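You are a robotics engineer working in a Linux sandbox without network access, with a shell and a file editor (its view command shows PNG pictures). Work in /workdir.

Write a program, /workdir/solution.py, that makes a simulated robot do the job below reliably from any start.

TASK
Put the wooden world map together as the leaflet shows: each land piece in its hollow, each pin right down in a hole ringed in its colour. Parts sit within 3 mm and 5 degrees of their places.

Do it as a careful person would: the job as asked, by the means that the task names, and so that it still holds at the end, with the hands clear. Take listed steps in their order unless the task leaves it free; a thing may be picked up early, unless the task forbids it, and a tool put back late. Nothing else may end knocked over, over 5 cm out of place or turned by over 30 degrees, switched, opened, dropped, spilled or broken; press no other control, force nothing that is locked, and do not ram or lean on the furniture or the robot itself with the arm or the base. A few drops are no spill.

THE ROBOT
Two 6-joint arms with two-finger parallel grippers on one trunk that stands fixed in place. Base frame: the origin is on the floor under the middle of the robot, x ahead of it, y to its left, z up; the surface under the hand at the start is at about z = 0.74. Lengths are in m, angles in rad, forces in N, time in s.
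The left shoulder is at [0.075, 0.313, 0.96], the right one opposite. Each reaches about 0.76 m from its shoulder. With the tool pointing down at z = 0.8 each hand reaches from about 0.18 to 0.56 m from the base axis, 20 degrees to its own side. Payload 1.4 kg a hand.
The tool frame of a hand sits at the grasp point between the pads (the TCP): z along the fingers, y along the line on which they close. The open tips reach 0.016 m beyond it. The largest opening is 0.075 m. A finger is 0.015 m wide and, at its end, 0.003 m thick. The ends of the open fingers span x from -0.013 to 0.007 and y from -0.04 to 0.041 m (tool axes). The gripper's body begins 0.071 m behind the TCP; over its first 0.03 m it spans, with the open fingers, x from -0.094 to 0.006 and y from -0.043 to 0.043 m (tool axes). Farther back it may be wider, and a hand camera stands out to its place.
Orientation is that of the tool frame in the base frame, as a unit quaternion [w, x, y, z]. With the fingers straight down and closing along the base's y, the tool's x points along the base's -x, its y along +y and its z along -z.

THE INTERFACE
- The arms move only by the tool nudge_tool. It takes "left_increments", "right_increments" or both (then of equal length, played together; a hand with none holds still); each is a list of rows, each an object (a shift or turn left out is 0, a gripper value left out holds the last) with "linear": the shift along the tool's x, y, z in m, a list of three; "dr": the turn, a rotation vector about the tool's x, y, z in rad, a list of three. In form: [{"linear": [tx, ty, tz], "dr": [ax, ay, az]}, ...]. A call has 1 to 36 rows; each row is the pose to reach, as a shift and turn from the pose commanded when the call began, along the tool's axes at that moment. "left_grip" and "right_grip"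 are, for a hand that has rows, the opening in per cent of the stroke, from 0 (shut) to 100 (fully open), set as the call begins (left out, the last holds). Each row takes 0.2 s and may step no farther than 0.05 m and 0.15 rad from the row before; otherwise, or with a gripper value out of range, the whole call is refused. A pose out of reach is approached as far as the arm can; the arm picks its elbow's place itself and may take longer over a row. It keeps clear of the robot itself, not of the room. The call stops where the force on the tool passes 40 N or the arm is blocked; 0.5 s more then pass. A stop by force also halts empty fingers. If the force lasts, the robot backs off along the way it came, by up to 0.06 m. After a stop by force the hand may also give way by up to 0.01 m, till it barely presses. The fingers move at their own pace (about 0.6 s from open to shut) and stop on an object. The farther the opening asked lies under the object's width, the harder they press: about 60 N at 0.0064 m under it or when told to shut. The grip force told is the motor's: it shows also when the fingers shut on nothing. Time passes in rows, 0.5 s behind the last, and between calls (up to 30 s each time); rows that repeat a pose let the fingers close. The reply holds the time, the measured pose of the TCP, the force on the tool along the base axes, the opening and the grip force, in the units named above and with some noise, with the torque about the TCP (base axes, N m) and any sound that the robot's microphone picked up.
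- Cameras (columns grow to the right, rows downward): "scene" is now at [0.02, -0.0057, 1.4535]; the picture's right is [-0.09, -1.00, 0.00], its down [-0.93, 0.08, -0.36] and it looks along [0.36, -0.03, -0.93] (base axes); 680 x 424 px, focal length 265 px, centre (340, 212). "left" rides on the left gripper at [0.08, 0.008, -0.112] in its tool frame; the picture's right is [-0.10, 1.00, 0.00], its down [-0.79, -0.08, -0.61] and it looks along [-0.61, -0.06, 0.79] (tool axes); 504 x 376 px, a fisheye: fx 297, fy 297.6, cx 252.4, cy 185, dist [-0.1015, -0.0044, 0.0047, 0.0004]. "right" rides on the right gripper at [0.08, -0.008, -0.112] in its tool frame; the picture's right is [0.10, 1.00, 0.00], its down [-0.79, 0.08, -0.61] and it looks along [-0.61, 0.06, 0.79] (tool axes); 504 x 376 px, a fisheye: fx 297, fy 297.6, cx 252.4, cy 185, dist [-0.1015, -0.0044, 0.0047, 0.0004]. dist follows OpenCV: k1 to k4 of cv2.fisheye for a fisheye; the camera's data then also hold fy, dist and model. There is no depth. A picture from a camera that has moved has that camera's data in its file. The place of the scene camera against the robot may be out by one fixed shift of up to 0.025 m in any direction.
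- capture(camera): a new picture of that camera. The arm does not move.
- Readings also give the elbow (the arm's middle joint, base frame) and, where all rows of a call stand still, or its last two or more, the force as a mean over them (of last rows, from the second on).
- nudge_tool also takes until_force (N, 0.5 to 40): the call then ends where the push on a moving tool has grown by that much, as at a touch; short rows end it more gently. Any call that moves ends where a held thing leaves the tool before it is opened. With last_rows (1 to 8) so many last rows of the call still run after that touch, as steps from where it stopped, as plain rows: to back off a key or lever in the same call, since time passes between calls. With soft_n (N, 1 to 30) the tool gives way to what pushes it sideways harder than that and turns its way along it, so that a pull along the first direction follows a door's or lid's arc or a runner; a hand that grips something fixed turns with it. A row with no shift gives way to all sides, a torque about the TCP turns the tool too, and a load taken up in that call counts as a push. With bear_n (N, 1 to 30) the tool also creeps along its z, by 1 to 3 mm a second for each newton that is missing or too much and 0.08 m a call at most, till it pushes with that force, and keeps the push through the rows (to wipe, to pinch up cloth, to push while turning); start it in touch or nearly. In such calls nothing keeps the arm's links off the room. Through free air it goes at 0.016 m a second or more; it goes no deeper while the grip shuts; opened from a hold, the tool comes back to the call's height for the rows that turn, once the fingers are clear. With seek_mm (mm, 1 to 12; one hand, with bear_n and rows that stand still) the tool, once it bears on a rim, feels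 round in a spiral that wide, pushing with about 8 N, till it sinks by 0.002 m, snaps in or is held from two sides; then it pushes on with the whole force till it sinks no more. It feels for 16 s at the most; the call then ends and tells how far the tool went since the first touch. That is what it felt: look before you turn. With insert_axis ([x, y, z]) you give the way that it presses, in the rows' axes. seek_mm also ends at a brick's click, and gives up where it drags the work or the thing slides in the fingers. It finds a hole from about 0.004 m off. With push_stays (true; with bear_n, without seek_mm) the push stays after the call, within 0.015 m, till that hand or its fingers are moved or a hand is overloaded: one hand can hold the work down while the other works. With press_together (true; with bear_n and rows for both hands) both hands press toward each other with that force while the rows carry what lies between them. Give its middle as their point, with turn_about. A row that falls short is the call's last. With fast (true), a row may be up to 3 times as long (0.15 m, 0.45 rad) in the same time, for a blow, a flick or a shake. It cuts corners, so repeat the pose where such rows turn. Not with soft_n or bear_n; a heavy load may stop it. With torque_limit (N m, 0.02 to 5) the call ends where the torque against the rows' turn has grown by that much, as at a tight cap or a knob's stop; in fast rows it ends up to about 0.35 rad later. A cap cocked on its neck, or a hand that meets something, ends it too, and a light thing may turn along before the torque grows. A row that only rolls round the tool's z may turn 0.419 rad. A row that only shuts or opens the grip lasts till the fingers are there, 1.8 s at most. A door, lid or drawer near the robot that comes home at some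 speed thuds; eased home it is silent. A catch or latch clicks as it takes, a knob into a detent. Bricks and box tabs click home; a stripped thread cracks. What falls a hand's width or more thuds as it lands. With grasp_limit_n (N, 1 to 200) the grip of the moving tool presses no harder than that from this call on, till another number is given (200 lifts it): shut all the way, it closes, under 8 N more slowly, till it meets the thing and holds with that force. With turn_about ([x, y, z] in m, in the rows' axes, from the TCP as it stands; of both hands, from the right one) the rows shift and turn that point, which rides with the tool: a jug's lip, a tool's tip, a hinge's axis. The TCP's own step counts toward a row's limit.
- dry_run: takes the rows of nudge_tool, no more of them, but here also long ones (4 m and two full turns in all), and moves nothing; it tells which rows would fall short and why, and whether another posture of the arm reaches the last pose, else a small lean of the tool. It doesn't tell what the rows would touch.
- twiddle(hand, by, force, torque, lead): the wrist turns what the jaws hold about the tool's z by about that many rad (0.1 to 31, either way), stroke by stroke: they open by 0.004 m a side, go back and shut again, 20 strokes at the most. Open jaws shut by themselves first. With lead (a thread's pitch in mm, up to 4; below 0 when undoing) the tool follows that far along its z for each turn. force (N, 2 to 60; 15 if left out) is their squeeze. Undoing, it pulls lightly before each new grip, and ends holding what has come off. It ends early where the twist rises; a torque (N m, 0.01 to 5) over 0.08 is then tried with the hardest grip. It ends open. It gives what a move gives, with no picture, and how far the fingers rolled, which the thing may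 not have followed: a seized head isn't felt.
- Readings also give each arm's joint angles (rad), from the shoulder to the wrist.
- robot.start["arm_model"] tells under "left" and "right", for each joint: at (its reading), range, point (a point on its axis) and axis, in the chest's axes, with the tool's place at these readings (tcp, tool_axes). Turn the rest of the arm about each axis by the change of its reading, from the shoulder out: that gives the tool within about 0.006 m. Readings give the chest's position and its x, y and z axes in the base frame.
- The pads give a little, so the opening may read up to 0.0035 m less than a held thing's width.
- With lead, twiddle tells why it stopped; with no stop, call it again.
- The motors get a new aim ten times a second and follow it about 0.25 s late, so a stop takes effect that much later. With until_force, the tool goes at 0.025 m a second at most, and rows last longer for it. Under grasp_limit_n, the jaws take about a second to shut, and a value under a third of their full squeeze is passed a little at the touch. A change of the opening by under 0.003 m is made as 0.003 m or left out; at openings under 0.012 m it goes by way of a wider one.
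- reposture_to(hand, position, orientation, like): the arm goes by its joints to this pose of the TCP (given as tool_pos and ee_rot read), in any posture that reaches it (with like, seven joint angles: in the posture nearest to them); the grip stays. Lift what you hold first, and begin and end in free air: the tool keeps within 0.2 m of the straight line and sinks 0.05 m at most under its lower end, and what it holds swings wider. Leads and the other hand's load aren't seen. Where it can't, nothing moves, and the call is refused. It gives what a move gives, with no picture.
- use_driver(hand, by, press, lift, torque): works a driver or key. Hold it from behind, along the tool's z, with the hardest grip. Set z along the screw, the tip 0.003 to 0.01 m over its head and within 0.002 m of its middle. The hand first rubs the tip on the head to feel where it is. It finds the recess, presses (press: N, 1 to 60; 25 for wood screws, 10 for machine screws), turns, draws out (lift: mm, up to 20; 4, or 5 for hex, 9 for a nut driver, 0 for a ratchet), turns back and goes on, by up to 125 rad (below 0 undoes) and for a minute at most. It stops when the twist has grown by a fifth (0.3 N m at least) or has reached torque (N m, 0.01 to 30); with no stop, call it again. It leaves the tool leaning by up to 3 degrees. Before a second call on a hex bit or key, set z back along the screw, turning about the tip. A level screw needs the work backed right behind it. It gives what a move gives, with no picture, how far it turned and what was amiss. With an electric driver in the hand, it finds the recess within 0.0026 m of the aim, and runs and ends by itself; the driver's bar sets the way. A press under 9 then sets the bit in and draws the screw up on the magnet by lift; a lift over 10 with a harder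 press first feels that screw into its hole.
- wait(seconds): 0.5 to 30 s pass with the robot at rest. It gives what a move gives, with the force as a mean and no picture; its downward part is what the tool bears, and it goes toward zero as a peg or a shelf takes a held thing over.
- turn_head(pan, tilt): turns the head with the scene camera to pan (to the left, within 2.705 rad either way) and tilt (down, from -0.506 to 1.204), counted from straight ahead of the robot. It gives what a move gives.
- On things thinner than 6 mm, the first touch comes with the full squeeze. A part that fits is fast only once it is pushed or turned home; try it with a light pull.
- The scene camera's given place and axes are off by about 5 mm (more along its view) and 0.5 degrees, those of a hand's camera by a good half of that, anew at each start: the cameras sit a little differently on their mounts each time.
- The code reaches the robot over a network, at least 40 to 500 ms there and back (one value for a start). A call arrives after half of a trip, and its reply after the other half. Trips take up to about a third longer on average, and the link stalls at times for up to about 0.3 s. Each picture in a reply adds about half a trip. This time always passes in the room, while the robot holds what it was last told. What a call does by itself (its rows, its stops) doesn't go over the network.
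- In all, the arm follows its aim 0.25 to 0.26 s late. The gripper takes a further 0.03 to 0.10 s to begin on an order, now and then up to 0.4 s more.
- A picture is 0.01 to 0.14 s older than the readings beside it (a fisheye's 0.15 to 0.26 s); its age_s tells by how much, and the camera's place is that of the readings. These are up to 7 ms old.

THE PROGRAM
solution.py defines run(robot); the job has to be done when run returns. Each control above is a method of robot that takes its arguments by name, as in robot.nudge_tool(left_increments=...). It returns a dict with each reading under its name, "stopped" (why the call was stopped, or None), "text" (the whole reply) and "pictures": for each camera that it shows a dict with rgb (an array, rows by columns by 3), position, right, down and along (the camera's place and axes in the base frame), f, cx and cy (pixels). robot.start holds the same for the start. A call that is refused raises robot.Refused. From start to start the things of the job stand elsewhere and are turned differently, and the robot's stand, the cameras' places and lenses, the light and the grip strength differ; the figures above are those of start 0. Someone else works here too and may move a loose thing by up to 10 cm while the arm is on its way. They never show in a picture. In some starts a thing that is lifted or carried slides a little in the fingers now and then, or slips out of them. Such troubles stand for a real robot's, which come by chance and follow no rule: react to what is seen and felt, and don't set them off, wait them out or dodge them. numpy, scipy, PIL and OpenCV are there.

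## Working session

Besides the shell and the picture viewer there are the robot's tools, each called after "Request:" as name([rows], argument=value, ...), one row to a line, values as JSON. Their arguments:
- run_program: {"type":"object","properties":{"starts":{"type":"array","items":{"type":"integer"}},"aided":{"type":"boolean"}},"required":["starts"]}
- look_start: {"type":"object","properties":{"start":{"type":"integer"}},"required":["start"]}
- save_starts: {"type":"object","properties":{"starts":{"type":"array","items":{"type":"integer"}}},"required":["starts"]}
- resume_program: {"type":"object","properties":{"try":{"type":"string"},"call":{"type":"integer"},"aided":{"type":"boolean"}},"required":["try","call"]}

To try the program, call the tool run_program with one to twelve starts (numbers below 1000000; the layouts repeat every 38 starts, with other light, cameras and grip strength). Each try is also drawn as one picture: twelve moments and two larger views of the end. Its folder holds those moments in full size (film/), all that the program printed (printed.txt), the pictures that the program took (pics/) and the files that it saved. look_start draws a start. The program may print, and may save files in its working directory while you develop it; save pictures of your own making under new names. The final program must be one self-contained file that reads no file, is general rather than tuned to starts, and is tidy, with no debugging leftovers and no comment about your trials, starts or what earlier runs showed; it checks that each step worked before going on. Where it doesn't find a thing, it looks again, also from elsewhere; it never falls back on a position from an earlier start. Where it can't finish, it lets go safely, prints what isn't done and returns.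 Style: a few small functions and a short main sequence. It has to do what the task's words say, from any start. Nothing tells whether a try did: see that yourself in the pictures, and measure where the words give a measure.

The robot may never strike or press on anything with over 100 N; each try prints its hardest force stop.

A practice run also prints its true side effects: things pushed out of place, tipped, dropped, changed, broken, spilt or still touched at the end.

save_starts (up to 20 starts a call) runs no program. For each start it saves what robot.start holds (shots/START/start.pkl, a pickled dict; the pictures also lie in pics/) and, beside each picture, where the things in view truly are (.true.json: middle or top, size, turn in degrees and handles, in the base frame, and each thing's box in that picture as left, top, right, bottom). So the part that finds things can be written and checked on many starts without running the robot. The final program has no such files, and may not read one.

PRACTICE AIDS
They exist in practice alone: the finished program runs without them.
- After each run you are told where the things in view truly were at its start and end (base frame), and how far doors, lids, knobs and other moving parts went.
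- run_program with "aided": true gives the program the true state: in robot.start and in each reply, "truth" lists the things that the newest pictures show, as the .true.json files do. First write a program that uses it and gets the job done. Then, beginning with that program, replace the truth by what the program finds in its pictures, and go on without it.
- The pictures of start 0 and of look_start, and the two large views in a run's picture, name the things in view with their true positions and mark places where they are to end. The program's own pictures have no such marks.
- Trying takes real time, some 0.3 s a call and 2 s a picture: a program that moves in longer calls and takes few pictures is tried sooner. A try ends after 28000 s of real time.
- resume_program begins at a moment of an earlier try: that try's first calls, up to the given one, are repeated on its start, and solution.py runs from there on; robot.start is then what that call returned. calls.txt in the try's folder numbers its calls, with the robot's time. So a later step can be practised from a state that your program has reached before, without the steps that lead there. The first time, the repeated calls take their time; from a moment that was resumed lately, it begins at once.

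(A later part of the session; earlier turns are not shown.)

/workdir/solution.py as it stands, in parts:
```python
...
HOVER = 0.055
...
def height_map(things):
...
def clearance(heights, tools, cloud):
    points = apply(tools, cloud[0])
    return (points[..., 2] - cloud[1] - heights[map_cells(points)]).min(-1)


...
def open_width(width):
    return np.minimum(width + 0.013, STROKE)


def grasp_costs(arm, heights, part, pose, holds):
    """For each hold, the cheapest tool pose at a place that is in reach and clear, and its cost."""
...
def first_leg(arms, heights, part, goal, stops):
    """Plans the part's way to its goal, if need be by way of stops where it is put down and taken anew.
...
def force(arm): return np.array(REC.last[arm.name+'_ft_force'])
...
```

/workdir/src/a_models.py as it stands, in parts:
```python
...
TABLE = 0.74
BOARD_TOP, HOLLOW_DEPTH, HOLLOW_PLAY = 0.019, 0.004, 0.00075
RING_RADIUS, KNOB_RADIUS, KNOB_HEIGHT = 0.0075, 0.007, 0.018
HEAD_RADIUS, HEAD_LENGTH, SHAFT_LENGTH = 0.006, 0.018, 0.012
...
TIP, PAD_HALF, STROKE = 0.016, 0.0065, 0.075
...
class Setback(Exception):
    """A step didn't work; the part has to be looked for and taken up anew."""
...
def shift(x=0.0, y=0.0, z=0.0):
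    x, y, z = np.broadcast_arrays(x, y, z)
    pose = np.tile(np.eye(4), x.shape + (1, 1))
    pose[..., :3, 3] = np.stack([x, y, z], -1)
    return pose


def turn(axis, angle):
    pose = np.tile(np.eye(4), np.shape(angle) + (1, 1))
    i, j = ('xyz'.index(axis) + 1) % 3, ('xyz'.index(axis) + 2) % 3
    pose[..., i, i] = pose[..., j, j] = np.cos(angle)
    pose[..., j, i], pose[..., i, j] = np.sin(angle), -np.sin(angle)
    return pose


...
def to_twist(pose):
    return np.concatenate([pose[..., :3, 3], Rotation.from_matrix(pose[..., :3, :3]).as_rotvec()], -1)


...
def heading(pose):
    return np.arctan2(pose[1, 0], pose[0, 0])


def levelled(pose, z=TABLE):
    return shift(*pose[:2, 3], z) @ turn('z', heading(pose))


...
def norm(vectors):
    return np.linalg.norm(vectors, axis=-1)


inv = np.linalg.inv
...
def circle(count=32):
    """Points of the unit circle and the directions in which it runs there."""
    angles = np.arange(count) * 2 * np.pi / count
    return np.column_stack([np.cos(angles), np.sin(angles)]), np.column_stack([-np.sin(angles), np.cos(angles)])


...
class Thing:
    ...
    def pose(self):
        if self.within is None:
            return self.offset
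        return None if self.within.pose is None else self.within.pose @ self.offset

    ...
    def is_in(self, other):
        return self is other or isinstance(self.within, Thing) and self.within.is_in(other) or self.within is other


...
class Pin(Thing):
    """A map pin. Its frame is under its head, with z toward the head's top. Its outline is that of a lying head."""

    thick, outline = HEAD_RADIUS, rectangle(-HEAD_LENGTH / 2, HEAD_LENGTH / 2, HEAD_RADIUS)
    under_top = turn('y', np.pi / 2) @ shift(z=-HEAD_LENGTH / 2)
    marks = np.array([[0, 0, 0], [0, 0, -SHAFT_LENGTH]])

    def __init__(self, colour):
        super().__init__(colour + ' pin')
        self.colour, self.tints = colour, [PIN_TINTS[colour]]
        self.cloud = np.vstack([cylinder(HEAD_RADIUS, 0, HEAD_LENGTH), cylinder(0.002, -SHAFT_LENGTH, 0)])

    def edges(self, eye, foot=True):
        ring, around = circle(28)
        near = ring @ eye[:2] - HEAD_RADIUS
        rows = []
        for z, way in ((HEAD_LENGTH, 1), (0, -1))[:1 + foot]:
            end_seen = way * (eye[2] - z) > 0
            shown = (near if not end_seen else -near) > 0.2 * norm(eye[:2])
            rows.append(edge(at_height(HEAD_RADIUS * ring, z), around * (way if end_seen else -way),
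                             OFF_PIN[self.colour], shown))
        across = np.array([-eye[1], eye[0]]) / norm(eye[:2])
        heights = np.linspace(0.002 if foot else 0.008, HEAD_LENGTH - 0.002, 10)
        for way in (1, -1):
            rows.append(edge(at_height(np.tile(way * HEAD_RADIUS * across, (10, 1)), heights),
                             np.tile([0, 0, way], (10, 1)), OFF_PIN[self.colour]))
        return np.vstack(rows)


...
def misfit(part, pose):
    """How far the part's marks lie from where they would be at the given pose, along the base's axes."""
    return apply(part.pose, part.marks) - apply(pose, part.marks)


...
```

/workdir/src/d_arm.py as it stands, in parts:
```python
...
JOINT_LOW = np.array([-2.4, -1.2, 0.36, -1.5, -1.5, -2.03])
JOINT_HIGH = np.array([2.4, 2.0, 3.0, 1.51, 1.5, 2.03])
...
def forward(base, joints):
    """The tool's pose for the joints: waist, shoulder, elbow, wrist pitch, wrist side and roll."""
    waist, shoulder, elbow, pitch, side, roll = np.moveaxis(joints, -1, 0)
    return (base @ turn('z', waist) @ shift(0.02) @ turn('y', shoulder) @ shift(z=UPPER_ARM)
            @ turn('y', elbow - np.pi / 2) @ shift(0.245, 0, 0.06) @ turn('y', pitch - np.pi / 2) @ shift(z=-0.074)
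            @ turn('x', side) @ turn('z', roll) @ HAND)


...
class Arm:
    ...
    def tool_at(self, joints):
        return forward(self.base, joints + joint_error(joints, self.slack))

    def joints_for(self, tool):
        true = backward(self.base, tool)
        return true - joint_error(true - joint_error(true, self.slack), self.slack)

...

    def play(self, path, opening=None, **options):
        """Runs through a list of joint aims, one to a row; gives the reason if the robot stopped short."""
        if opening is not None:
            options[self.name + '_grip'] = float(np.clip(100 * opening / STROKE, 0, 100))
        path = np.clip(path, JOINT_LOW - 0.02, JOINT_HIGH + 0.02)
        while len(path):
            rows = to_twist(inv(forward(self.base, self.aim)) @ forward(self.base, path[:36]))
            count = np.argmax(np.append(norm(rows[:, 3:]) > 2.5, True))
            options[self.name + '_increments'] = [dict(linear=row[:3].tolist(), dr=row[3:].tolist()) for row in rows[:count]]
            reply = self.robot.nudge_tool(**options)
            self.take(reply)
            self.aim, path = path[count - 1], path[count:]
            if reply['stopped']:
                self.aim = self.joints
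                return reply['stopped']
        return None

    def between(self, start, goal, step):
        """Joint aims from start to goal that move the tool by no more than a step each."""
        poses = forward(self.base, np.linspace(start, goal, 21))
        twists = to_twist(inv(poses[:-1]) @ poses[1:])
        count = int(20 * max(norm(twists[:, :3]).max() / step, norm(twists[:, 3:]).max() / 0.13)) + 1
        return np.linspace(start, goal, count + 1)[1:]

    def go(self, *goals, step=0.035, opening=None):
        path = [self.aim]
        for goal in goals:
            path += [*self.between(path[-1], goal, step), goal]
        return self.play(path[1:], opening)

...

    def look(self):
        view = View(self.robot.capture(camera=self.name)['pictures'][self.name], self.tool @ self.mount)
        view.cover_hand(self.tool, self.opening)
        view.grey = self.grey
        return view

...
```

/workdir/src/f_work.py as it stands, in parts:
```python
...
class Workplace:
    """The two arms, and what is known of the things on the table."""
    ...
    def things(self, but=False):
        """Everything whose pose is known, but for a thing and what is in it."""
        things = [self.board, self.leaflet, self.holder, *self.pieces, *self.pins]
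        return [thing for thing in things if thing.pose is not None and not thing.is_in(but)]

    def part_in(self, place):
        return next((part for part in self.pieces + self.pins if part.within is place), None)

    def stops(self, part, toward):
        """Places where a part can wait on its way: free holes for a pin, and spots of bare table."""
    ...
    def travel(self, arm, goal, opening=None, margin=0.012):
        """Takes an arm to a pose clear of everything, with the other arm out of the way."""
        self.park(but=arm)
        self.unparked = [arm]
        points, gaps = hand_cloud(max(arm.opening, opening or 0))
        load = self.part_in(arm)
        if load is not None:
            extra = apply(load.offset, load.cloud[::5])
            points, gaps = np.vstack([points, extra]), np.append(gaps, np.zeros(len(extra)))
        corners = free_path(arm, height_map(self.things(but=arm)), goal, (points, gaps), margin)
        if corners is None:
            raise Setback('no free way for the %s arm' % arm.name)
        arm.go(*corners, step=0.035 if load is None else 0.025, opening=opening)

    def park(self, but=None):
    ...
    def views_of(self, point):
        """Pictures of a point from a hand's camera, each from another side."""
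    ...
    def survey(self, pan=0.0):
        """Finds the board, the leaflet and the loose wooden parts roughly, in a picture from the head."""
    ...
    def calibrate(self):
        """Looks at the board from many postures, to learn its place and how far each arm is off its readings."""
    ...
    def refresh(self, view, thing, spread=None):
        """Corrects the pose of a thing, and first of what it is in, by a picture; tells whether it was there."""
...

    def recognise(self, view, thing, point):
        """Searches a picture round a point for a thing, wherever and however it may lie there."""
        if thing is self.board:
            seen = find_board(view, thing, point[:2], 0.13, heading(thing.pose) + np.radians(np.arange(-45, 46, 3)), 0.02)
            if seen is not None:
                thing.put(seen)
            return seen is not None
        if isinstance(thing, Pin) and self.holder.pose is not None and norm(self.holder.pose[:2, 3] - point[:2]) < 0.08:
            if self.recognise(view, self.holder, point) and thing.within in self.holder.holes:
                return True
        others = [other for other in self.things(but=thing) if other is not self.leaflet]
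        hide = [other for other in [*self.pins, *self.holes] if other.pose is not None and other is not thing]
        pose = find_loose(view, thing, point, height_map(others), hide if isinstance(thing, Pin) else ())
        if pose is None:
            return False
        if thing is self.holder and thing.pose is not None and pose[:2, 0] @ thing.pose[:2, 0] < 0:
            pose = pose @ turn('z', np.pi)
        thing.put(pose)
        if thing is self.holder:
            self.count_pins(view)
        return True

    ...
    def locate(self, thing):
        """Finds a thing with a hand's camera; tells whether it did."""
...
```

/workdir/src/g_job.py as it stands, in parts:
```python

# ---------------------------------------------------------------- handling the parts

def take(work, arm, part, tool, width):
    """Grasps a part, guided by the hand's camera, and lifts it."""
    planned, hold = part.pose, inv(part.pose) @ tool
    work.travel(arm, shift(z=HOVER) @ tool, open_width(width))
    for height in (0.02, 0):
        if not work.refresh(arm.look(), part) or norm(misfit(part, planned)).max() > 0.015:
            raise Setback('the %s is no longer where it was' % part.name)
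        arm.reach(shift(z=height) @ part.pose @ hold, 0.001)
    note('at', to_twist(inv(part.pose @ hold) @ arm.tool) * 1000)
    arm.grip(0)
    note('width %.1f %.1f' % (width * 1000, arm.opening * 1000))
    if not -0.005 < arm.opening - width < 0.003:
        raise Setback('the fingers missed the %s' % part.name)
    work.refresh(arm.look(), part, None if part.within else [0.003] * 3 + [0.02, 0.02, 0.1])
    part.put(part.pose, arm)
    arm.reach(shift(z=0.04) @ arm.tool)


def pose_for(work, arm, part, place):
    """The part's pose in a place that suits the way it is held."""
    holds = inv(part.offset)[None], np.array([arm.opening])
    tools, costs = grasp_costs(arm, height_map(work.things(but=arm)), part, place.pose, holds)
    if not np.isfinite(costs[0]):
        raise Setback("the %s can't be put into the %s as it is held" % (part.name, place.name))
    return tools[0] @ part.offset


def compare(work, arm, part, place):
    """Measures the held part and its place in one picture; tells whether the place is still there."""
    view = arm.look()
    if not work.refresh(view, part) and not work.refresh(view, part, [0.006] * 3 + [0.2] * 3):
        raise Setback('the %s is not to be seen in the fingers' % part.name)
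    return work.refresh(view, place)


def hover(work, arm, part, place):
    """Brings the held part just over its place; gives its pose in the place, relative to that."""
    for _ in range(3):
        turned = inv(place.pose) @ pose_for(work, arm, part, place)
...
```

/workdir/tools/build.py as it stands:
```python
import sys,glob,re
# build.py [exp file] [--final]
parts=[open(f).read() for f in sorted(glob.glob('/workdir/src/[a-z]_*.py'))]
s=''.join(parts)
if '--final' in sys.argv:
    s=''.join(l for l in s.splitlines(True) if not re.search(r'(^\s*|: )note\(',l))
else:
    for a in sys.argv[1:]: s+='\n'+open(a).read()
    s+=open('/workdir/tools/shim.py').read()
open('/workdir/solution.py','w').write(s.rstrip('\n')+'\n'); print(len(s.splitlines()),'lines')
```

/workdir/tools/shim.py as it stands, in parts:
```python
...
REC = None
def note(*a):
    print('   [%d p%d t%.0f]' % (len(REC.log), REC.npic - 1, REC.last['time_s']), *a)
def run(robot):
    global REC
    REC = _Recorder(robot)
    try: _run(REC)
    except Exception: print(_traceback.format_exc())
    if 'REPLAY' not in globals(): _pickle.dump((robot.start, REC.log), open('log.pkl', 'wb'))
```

```bash
cd /workdir && cp -r src src_v2 && python - <<'E'
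import re
def sub(f,a,b,c=1):
    s=open(f).read(); assert a in s,(f,a); open(f,'w').write(s.replace(a,b,c))
sub('src/a_models.py','BOARD_TOP, HOLLOW_DEPTH, HOLLOW_PLAY = 0.019,','BOARD_TOP, HOLLOW_DEPTH, HOLLOW_PLAY = 0.018,')
sub('src/a_models.py','marks = np.array([[0, 0, 0], [0, 0, -SHAFT_LENGTH]])','marks = np.array([[0, 0, -SHAFT_LENGTH]])')
s=open('src/d_arm.py').read()
a=s.index('    def play(self'); b=s.index('    def between(')
s=s[:a]+'''    def play(self, path, opening=None):
        """Runs through a list of joint aims, one to a row."""
        options = {} if opening is None else {self.name + '_grip': float(np.clip(100 * opening / STROKE, 0, 100))}
        path = np.clip(path, JOINT_LOW - 0.02, JOINT_HIGH + 0.02)
        while len(path):
            rows = to_twist(inv(forward(self.base, self.aim)) @ forward(self.base, path[:36]))
            count = np.argmax(np.append(norm(rows[:, 3:]) > 2.5, True))
            options[self.name + '_increments'] = [dict(linear=row[:3].tolist(), dr=row[3:].tolist()) for row in rows[:count]]
            try:
                reply = self.robot.nudge_tool(**options)
            except self.robot.Refused as refusal:
                raise Setback('a move of the %s arm was refused: %s' % (self.name, refusal))
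            self.take(reply)
            self.aim, path = path[count - 1], path[count:]
            if reply['stopped']:
                self.aim = self.joints
                raise Setback('the %s arm stopped: %s' % (self.name, reply['stopped']))

'''+s[b:]
a=s.index('    def go(self'); b=s.index('    def look(')
s=s[:a]+'''    def go(self, goals, step, opening=None):
        path = [self.aim]
        for goal in goals:
            path += [*self.between(path[-1], goal, step), goal]
        self.play(path[1:], opening)

    def follow(self, corners, step, opening=None):
        """Goes through free air, where the arm must end near its aim; if not, the robot's command differs from it."""
        self.go(corners, step, opening)
        if norm(to_twist(inv(self.tool) @ self.tool_at(self.aim)) * [1, 1, 1, 0.2, 0.2, 0.2]) > 0.009:
            note('RESYNC', to_twist(inv(self.tool) @ self.tool_at(self.aim)) * 1000)
            self.aim = self.joints
            self.go(corners[-1:], step)

    def reach(self, tool, within):
        """Moves straight to a pose and corrects for the soft joints until the readings are near enough."""
        goal = self.joints_for(tool)
        self.go([goal], 0.012)
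        for _ in range(3):
            if norm((self.tool[:3, 3] - tool[:3, 3]) * [1, 1, 0.7]) > within:
                self.play([goal + np.clip(self.aim - goal + 0.7 * (goal - self.joints), -0.025, 0.025)] * 2)

    def rise(self, height):
        self.go(self.joints_for(shift(z=height * np.array([0.2, 0.45, 1])) @ self.tool), 0.01)

    def grip(self, opening):
        self.play([self.aim] * 4, opening)

'''+s[b:]
open('src/d_arm.py','w').write(s)
sub('src/f_work.py',"arm.go(*corners, step=0.035 if load is None else 0.025, opening=opening)","arm.follow(corners, 0.035 if load is None else 0.025, opening)")
sub('src/f_work.py',"    def recognise(self","""    def is_seated(self, view, part):
        \"\"\"Whether a picture shows a part right down in the place that it was put in.\"\"\"
        place = part.within
        seat = levelled(part.offset, 0) if isinstance(part, Slab) else np.eye(4)
        part.put(place.pose @ seat, place)
        if not self.refresh(view, part, [0.002, 0.002, 0.003, 0.03, 0.03, 0.03]):
            return False
        off = misfit(part, place.pose)
        note('SEATED?', part.name, off.mean(0) * 1000, 'zmax %.1f' % (off[:, 2].max() * 1000), to_twist(part.offset)[3:] * 1000, truth(part))
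        if isinstance(part, Slab):
            seat = levelled(part.offset, 0)
        part.put(place.pose @ seat, place)
        return off[:, 2].mean() < 0.0016 and norm(off[:, :2].mean(0)) < 0.0025

    def recognise(self""")
open('src/g_job.py','w').write('''

# ---------------------------------------------------------------- handling the parts

def take(work, arm, part, tool, width):
    """Grasps a part, guided by the hand's camera, and lifts it."""
    planned, hold = part.pose, inv(part.pose) @ tool
    work.travel(arm, shift(z=HOVER) @ tool, open_width(width))
    for height, within in ((0.022, 0.003), (0, 0.0013)):
        if not work.refresh(arm.look(), part) or norm(misfit(part, planned)).max() > 0.015:
            raise Setback('the %s is no longer where it was' % part.name)
        arm.reach(shift(z=height) @ part.pose @ hold, within)
        note('at', to_twist(inv(shift(z=height) @ part.pose @ hold) @ arm.tool) * 1000)
        if norm(arm.tool[:3, 3] - (part.pose @ hold)[:3, 3] - [0, 0, height]) > within + 0.003:
            raise Setback("the fingers can't get down to the %s" % part.name)
    arm.grip(0)
    note('width %.1f %.1f' % (width * 1000, arm.opening * 1000))
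    if not -0.005 < arm.opening - width < 0.003:
        raise Setback('the fingers missed the %s' % part.name)
    work.refresh(arm.look(), part, [0.001] * 3 + [0.02] * 3 if part.within else [0.003] * 3 + [0.02, 0.02, 0.1])
    part.put(part.pose, arm)
    arm.rise(0.04)


def pose_for(work, arm, part, place):
    """The part's pose in a place, relative to that, which suits the way it is held."""
    holds = inv(part.offset)[None], np.array([arm.opening])
    tools, costs = grasp_costs(arm, height_map(work.things(but=arm)), part, place.pose, holds)
    return inv(place.pose) @ tools[0] @ part.offset if np.isfinite(costs[0]) else None


def compare(work, arm, part, place):
    """Measures the held part and its place in one picture; tells whether the place is still there."""
    view = arm.look()
    if arm.opening < 0.005 or not (work.refresh(view, part) or work.refresh(view, part, [0.006] * 3 + [0.2] * 3)):
        raise Setback('the %s is not to be seen in the fingers' % part.name)
    return work.refresh(view, place)


def hover(work, arm, part, place):
    """Brings the held part over its place; gives the pose that it is to have in there."""
    for _ in range(3):
        seat = pose_for(work, arm, part, place)
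        if seat is None:
            raise Setback("the %s can't be put into the %s as it is held" % (part.name, place.name))
        work.travel(arm, shift(z=place.depth + 0.02) @ place.pose @ seat @ inv(part.offset))
        if compare(work, arm, part, place):
            return seat
        if not work.locate(place.within):
            break
    raise Setback('the %s is not to be seen' % place.name)


def lower(arm, part, target, heights):
    arm.go(arm.joints_for(shift(z=heights) @ target @ inv(part.offset)), 0.004)


def insert(work, arm, part, place, seat):
    """Lowers the held part into its place. After a landing on the rim it is lifted and aimed anew."""
    target = place.pose @ seat
    for attempt in range(14):
        aside = shift(*0.0005 * np.sqrt(max(attempt - 3, 0)) * circle(13)[0][5 * attempt % 13])
        heights = (place.depth + 0.008, place.depth - 0.001, -0.008) if attempt else (place.depth + 0.003,)
        lower(arm, part, aside @ target, heights)
        if not compare(work, arm, part, place):
            raise Setback('the %s is no longer where it was' % place.name)
        off = misfit(part, aside @ place.pose @ seat).mean(0)
        note('INSERT', part.name, attempt, off * 1000, to_twist(inv(place.pose @ seat) @ part.pose)[3:] * 1000, force(arm), truth(part))
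        if attempt and off[2] < 0.7 * place.depth:
            return
        target = shift(*-0.8 * off[:2]) @ target @ turn('z', -0.8 * heading(inv(place.pose @ seat) @ part.pose))
    raise Setback("the %s doesn't go into the %s" % (part.name, place.name))


def let_go(arm, part, place=None):
    arm.play([arm.joints] * 2)
    part.put(part.pose, place)
    arm.grip(open_width(arm.opening))
    arm.rise(HOVER)


def put(work, arm, part, place):
    """Puts the held part into a place, or down on a spot of the table."""
    seat = hover(work, arm, part, place)
    if not place.depth:
        lower(arm, part, place.pose @ seat, (0.006, -0.01))
        return let_go(arm, part)
    insert(work, arm, part, place, seat)
    let_go(arm, part, place)
    if not work.is_seated(arm.look(), part):
        part.put(part.pose)
        raise Setback("the %s doesn't sit right in the %s" % (part.name, place.name))


def free_hand(work, arm):
    """After a setback: lifts the hand clear, and puts down what it still holds."""
    part = work.part_in(arm)
    if part is not None and arm.opening < 0.005:
        part.put(shift(*part.pose[:2, 3], TABLE + part.thick) @ turn('z', heading(part.pose)) @ part.under_top)
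        part = None
    if part is None:
        arm.grip(open_width(arm.opening))
    arm.rise(max(TABLE + 0.1 - arm.tool[2, 3], 0))
    if part is not None:
        for place in work.stops(part, part.pose[:3, 3]):
            seat = None if place.depth else pose_for(work, arm, part, place)
            if seat is not None:
                work.travel(arm, shift(z=0.03) @ place.pose @ seat @ inv(part.offset))
                break
        lower(arm, part, part.pose, [-0.008 - clearance(height_map(work.things(but=arm)), part.pose, (part.cloud, 0))])
        let_go(arm, part)


def bring(work, part, goal):
    """Takes a part to its goal, anew after every setback."""
    troubled = False
    for _ in range(12):
        try:
            for arm in work.unparked if troubled else ():
                free_hand(work, arm)
            if (troubled or part.within is None) and not work.locate(part):
                return
            if part.within is not goal:
                arm, tool, width, place = first_leg(work.arms, height_map(work.things(but=part)), part, goal,
                                                    lambda: work.stops(part, goal.pose[:3, 3]))
                take(work, arm, part, tool, width)
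                put(work, arm, part, place)
            if part.within is goal:
                return
            troubled = False
        except Setback as setback:
            note('SETBACK', setback)
            troubled = True


# ---------------------------------------------------------------- the job

def get_bearings(work):
    for pan in (0, 0.3, -0.3):
        try:
            work.survey(pan)
            work.calibrate()
            work.survey()
            work.locate(work.holder)
            for pin in work.pins:
                if pin.pose is None:
                    work.locate(pin)
            return True
        except Setback as setback:
            print('Looking again:', setback)
    return False


def place_pieces(work):
    for piece in work.pieces:
        if piece.within is not piece.hollow:
            bring(work, piece, piece.hollow)


def place_pins(work):
    """Fills the holes farthest from the holder first: the nearer ones serve as stops from one hand to the other."""
    holes = [hole for hole in work.holes if hole.is_in(work.board)]
    source = work.board if work.holder.pose is None else work.holder
    done = []
    for hole in sorted(holes, key=lambda hole: -norm(hole.pose[:2, 3] - source.pose[:2, 3])):
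        pins = [pin for pin in work.pins if pin.colour == hole.colour and pin.within not in done]
        pin = min(pins, key=lambda pin: (pin.within is not hole, pin.within in work.holes, pin.pose is None))
        if work.part_in(hole) is None:
            bring(work, pin, hole)
        done.append(hole)


def inspect(work):
    """Looks at every piece and its pins once more; what doesn't sit right counts as loose again."""
    for piece in work.pieces:
        if piece.within is piece.hollow:
            parts = [piece] + [pin for pin in work.pins if pin.is_in(piece)]
            for view in work.views_of(piece.pose[:3, 3]):
                parts = [part for part in parts if not work.is_seated(view, part)]
                if not parts:
                    break
            for part in parts:
                part.put(part.pose)


def undone(work):
    loose = [piece.name for piece in work.pieces if piece.within is not piece.hollow]
    return loose + ['the %s pin of %s' % (hole.colour, hole.within.name) for hole in work.holes
                    if getattr(work.part_in(hole), 'colour', None) != hole.colour]


def run(robot):
    work = Workplace(robot)
    if get_bearings(work):
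        for _ in range(3):
            place_pieces(work)
            place_pins(work)
            inspect(work)
            if not undone(work):
                break
    work.park()
    print('Not done: ' + ', '.join(undone(work)) if undone(work) else 'The map is complete.')
''')
sub('tools/shim.py','def run(robot):','''def force(arm): return np.array(REC.last[arm.name + '_ft_force'])
def truth(part):
    T = REC.truth if isinstance(REC.truth, list) else [t for v in REC.truth.values() for t in v]
    key = part.name.lower().replace(' pin', ' map pin')
    T = [t for t in T if t['name'].startswith(key)]
    if not T or part.pose is None: return ''
    t = min(T, key=lambda t: norm(np.array(t['centre']) - part.pose[:3, 3]))
    return 'T%s %s t%s' % (t['centre'][:2], t['foot_top_z'], t['tilt'])
def run(robot):''')
E
python tools/build.py && python -c "import ast;ast.parse(open('solution.py').read())"
```

```text
1395 lines
```

Request:
run_program(starts=[1,2], aided=true)

```text
start 1: the program ran to its end; ended at 10141 s after 4088 calls; force stops 0; side effects: none; picture: runs/014_start1/film.png
truly, at the start (base frame, m): map board middle [0.382, -0.115, 0.749], turned -96.0 degrees; north america piece middle [0.375, 0.226, 0.756], turned -100.0 degrees; south america piece middle [0.498, 0.358, 0.747], turned -55.0 degrees; greenland piece middle [0.47, 0.168, 0.747], turned 129.0 degrees; africa piece middle [0.419, -0.442, 0.756], turned -77.0 degrees; europe piece middle [0.488, -0.606, 0.747], turned 161.0 degrees; asia piece middle [0.252, -0.447, 0.756], turned -88.0 degrees; australia piece middle [0.533, -0.443, 0.747], turned 180.0 degrees; blue map pin middle [0.556, 0.234, 0.761], turned -62.0 degrees; green map pin middle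 [0.573, 0.202, 0.761], turned -62.0 degrees; red map pin middle [0.59, 0.17, 0.761], turned -62.0 degrees; yellow map pin middle [0.607, 0.139, 0.761], turned -62.0 degrees; blue map pin middle [0.587, 0.251, 0.761], turned -62.0 degrees; green map pin middle [0.604, 0.219, 0.761], turned -62.0 degrees; red map pin middle [0.621, 0.187, 0.761], turned -62.0 degrees; yellow map pin middle [0.639, 0.156, 0.761], turned -62.0 degrees
truly, at the end (base frame, m): map board middle [0.359, -0.07, 0.749], turned -96.0 degrees; north america piece middle [0.412, 0.065, 0.77], turned -96.0 degrees; south america piece middle [0.316, 0.009, 0.761], turned -96.0 degrees; greenland piece middle [0.447, -0.018, 0.761], turned -96.0 degrees; africa piece middle [0.339, -0.081, 0.77], turned -96.0 degrees; europe piece middle [0.415, -0.097, 0.761], turned -96.0 degrees; asia piece middle [0.388, -0.193, 0.773], turned -95.0 degrees; australia piece middle [0.288, -0.214, 0.761], turned -95.0 degrees; blue map pin middle [0.565, -0.047, 0.746], turned 0.0 degrees; green map pin middle [0.325, -0.122, 0.765], turned 59.0 degrees; red map pin middle [0.414, 0.07, 0.778], turned -81.0 degrees; blue map pin middle [0.293, -0.202, 0.774], turned -177.0 degrees; green map pin middle [0.334, -0.209, 0.765], turned 167.0 degrees; red map pin middle [0.399, 0.063, 0.774], turned -120.0 degrees; yellow map pin middle [0.223, -0.356, 0.746], turned -150.0 degrees
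efresh Greenland 0.98 [ -0.25  -0.03  -0.21 -15.45 -17.76  -0.86]
   [4068 p1341 t10092] SEATED? Greenland [-0.18  1.18 -0.27] zmax 0.3 [-15.51 -17.72  -6.63] T[0.447, -0.018] [0.754, 0.768] t0
   [4073 p1342 t10109]   refresh board 0.87 [ -1.25  -0.42   0.42 -10.13  -9.11   0.54]
   [4073 p1342 t10109]   refresh South America 1.00 [ 0.31  0.38 -0.63 -4.69  1.99 -1.22]
   [4073 p1342 t10109] SEATED? South America [ 0.42 -0.52 -0.64] zmax -0.4 [-4.69  1.98  1.43] T[0.316, 0.009] [0.754, 0.768] t0
   [4075 p1343 t10111]   refresh board 0.83 [-1.82 -0.77 -1.47  4.41 -1.29 -4.57]
   [4075 p1343 t10111]   refresh North America 0.94 [ -0.3    0.32  -0.2  -11.72  -0.44   4.17]
   [4075 p1343 t10111] SEATED? North America [ 0.    1.24 -0.25] zmax 0.3 [-11.72  -0.44   3.2 ] T[0.412, 0.065] [0.754, 0.786] t0
   [4078 p1344 t10124]   refresh board 0.77 [ 4.02  1.22  1.07  1.79 -0.38 12.24]
   [4078 p1344 t10124]   refresh Australia 0.88 [ 0.02  0.02 -0.05 -5.03 -7.77 -0.34]
   [4078 p1344 t10124] SEATED? Australia [ 1.04  0.22 -0.04] zmax 0.2 [-5.02 -7.78  3.31] T[0.288, -0.214] [0.754, 0.768] t0
   [4080 p1345 t10127]   refresh board 0.76 [ 0.11 -1.06  2.07 -1.97 -9.82 -6.16]
   [4080 p1345 t10127]   refresh Europe 1.00 [-0.34  0.04 -2.41 -9.66  2.74 -1.62]
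   [4080 p1345 t10127] SEATED? Europe [ 1.23  1.86 -2.37] zmax -2.1 [-9.67  2.72  2.48] T[0.415, -0.097] [0.754, 0.768] t0
   [4082 p1346 t10129]   refresh board 0.79 [-0.79 -0.02  0.06  7.57  4.38 -1.58]
   [4082 p1346 t10129]   refresh Africa 1.00 [ -0.19  -0.15  -1.11 -12.72   0.32  -3.26]
   [4082 p1346 t10129] SEATED? Africa [ 0.8   0.67 -1.2 ] zmax -0.4 [-12.72   0.24   8.65] T[0.339, -0.081] [0.754, 0.786] t0
   [4084 p1347 t10132]   refresh board 0.70 [ 0.51  1.68 -1.56 -7.87  1.36  7.23]
   [4084 p1347 t10132]   refresh Asia 0.99 [  0.45  -0.34   2.25 -64.98   6.63   1.89]
   [4084 p1347 t10132] SEATED? Asia [-0.13  0.68  2.31] zmax 5.8 [-65.01   6.36  10.32] T[0.388, -0.193] [0.753, 0.793] t3
   [4086 p1348 t10135]   refresh board 0.65 [  0.67  -0.23  -0.43 -12.3  -16.93   4.43]
   [4086 p1348 t10135]   refresh Asia 0.99 [ -0.23   0.29   0.86 -43.84  19.78  -1.37]
   [4086 p1348 t10135] SEATED? Asia [0.18 0.9  0.87] zmax 3.9 [-43.94  19.56   8.73] T[0.388, -0.193] [0.753, 0.793] t3
Not done: the green pin of South America, the red pin of North America, the blue pin of North America, the blue pin of Australia, the red pin of Europe, the yellow pin of Africa, the yellow pin of Asia, the green pin of Asia

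start 2: the program ran to its end; ended at 5257 s after 1938 calls; force stops 0; side effects: none; picture: runs/014_start2/film.png
truly, at the start (base frame, m): map board middle [0.391, -0.034, 0.749], turned -89.0 degrees; north america piece middle [0.344, 0.33, 0.756], turned -86.0 degrees; south america piece middle [0.499, 0.463, 0.747], turned 71.0 degrees; greenland piece middle [0.445, 0.301, 0.747], turned -91.0 degrees; africa piece middle [0.432, -0.359, 0.756], turned -92.0 degrees; europe piece middle [0.573, -0.516, 0.747], turned 2.0 degrees; asia piece middle [0.278, -0.387, 0.756], turned -105.0 degrees; australia piece middle [0.537, -0.383, 0.747], turned 20.0 degrees; blue map pin middle [0.534, 0.349, 0.761], turned -73.0 degrees; green map pin middle [0.545, 0.314, 0.761], turned -73.0 degrees; red map pin middle [0.556, 0.28, 0.761], turned -73.0 degrees; yellow map pin middle [0.566, 0.246, 0.761], turned -73.0 degrees; blue map pin middle [0.569, 0.359, 0.761], turned -73.0 degrees; green map pin middle [0.579, 0.325, 0.761], turned -73.0 degrees; red map pin middle [0.59, 0.291, 0.761], turned -73.0 degrees; yellow map pin middle [0.6, 0.256, 0.761], turned -73.0 degrees
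truly, at the end (base frame, m): map board middle [0.391, -0.034, 0.749], turned -89.0 degrees; north america piece middle [0.427, 0.106, 0.77], turned -89.0 degrees; south america piece middle [0.339, 0.041, 0.761], turned -89.0 degrees; greenland piece middle [0.473, 0.028, 0.761], turned -89.0 degrees; africa piece middle [0.374, -0.047, 0.77], turned -88.0 degrees; europe piece middle [0.45, -0.054, 0.761], turned -88.0 degrees; asia piece middle [0.396, -0.087, 0.787], turned 166.0 degrees; australia piece middle [0.522, -0.375, 0.759], turned 55.0 degrees; blue map pin middle [0.443, 0.026, 0.765], turned -23.0 degrees; green map pin middle [0.351, 0.042, 0.778], turned -79.0 degrees; red map pin middle [0.425, -0.058, 0.773], turned -117.0 degrees; yellow map pin middle [0.349, -0.058, 0.78], turned -39.0 degrees; blue map pin middle [0.423, 0.077, 0.772], turned -29.0 degrees; green map pin middle [0.384, 0.053, 0.774], turned 125.0 degrees; red map pin middle [0.443, -0.052, 0.774], turned -149.0 degrees; yellow map pin middle [0.434, -0.079, 0.802], turned 136.0 degrees
.35  2.25]
   [1916 p748 t5204]   refresh North America 0.97 [-0.2  -0.2   0.63 -3.55 -0.54 -2.41]
   [1916 p748 t5204] SEATED? North America [-1.34  0.88  0.63] zmax 0.8 [-3.55 -0.54 -3.27] T[0.427, 0.106] [0.754, 0.786] t0
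   [1919 p749 t5220]   refresh board 0.50 [ 2.22  3.37 -2.71 24.89 23.23 -8.41]
   [1921 p750 t5223]   refresh board 0.66 [ 4.01  7.51  3.97  2.27 -6.95  5.17]
   [1921 p750 t5223]   refresh Europe 0.50 [ -1.05   0.07  -1.15 -37.54 -10.7   15.45]
   [1923 p751 t5228]   refresh board 0.31 [-4.04 -8.81 -5.05 -5.88 -9.08 -9.97]
   [1925 p752 t5232]   refresh board 0.59 [ 0.87 -4.32  0.37  7.87  5.62  0.63]
   [1925 p752 t5232]   refresh Africa 0.69 [  0.33  -0.13   0.71  -3.67 -33.68   0.51]
   [1925 p752 t5232] SEATED? Africa [ 0.06 -0.35  0.68] zmax 2.0 [ -3.57 -33.69   6.66] T[0.374, -0.047] [0.754, 0.786] t0
   [1927 p753 t5235]   refresh board 0.55 [ -0.21  -3.18  -2.26   1.17   1.71 -10.8 ]
   [1929 p754 t5238]   refresh board 0.38 [ -1.84   0.9   -3.44   2.97  13.1  -11.01]
   [1931 p755 t5242]   refresh board 0.48 [-3.59 -6.21 -2.02 -5.   -6.08 -5.81]
   [1938 p758 t5256] board share 0.81
Traceback (most recent call last):
  File "solution.py", line 1393, in run
    try: _run(REC)
         ~~~~^^^^^
  File "solution.py", line 1351, in run
    place_pieces(work)
    ~~~~~~~~~~~~^^^^^^
  File "solution.py", line 1312, in place_pieces
    bring(work, piece, piece.hollow)
    ~~~~~^^^^^^^^^^^^^^^^^^^^^^^^^^^
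  File "solution.py", line 1276, in bring
    if (troubled or part.within is None) and not work.locate(part):
                                                 ~~~~~~~~~~~^^^^^^
  File "solution.py", line 1151, in locate
    for point, looks in self.places_to_look(thing):
                        ~~~~~~~~~~~~~~~~~~~^^^^^^^
  File "solution.py", line 1130, in places_to_look
    view = self.survey(pan)
  File "solution.py", line 1002, in survey
    covered = view.sample(cv2.dilate(view.hidden_by(loose), np.ones((5, 5))), view.project(places)) > 0
                                     ~~~~~~~~~~~~~~^^^^^^^
  File "solution.py", line 376, in hidden_by
    pixels = np.clip(self.project(apply(thing.pose, thing.cloud)), 0, np.array(cover.shape[::-1]) - 1)
                                  ~~~~~^^^^^^^^^^^^^^^^^^^^^^^^^
  File "solution.py", line 98, in apply
    return points @ np.swapaxes(pose[..., :3, :3], -1, -2) + pose[..., None, :3, 3]
                                ~~~~^^^^^^^^^^^^^
TypeError: 'NoneType' object is not subscriptable
```

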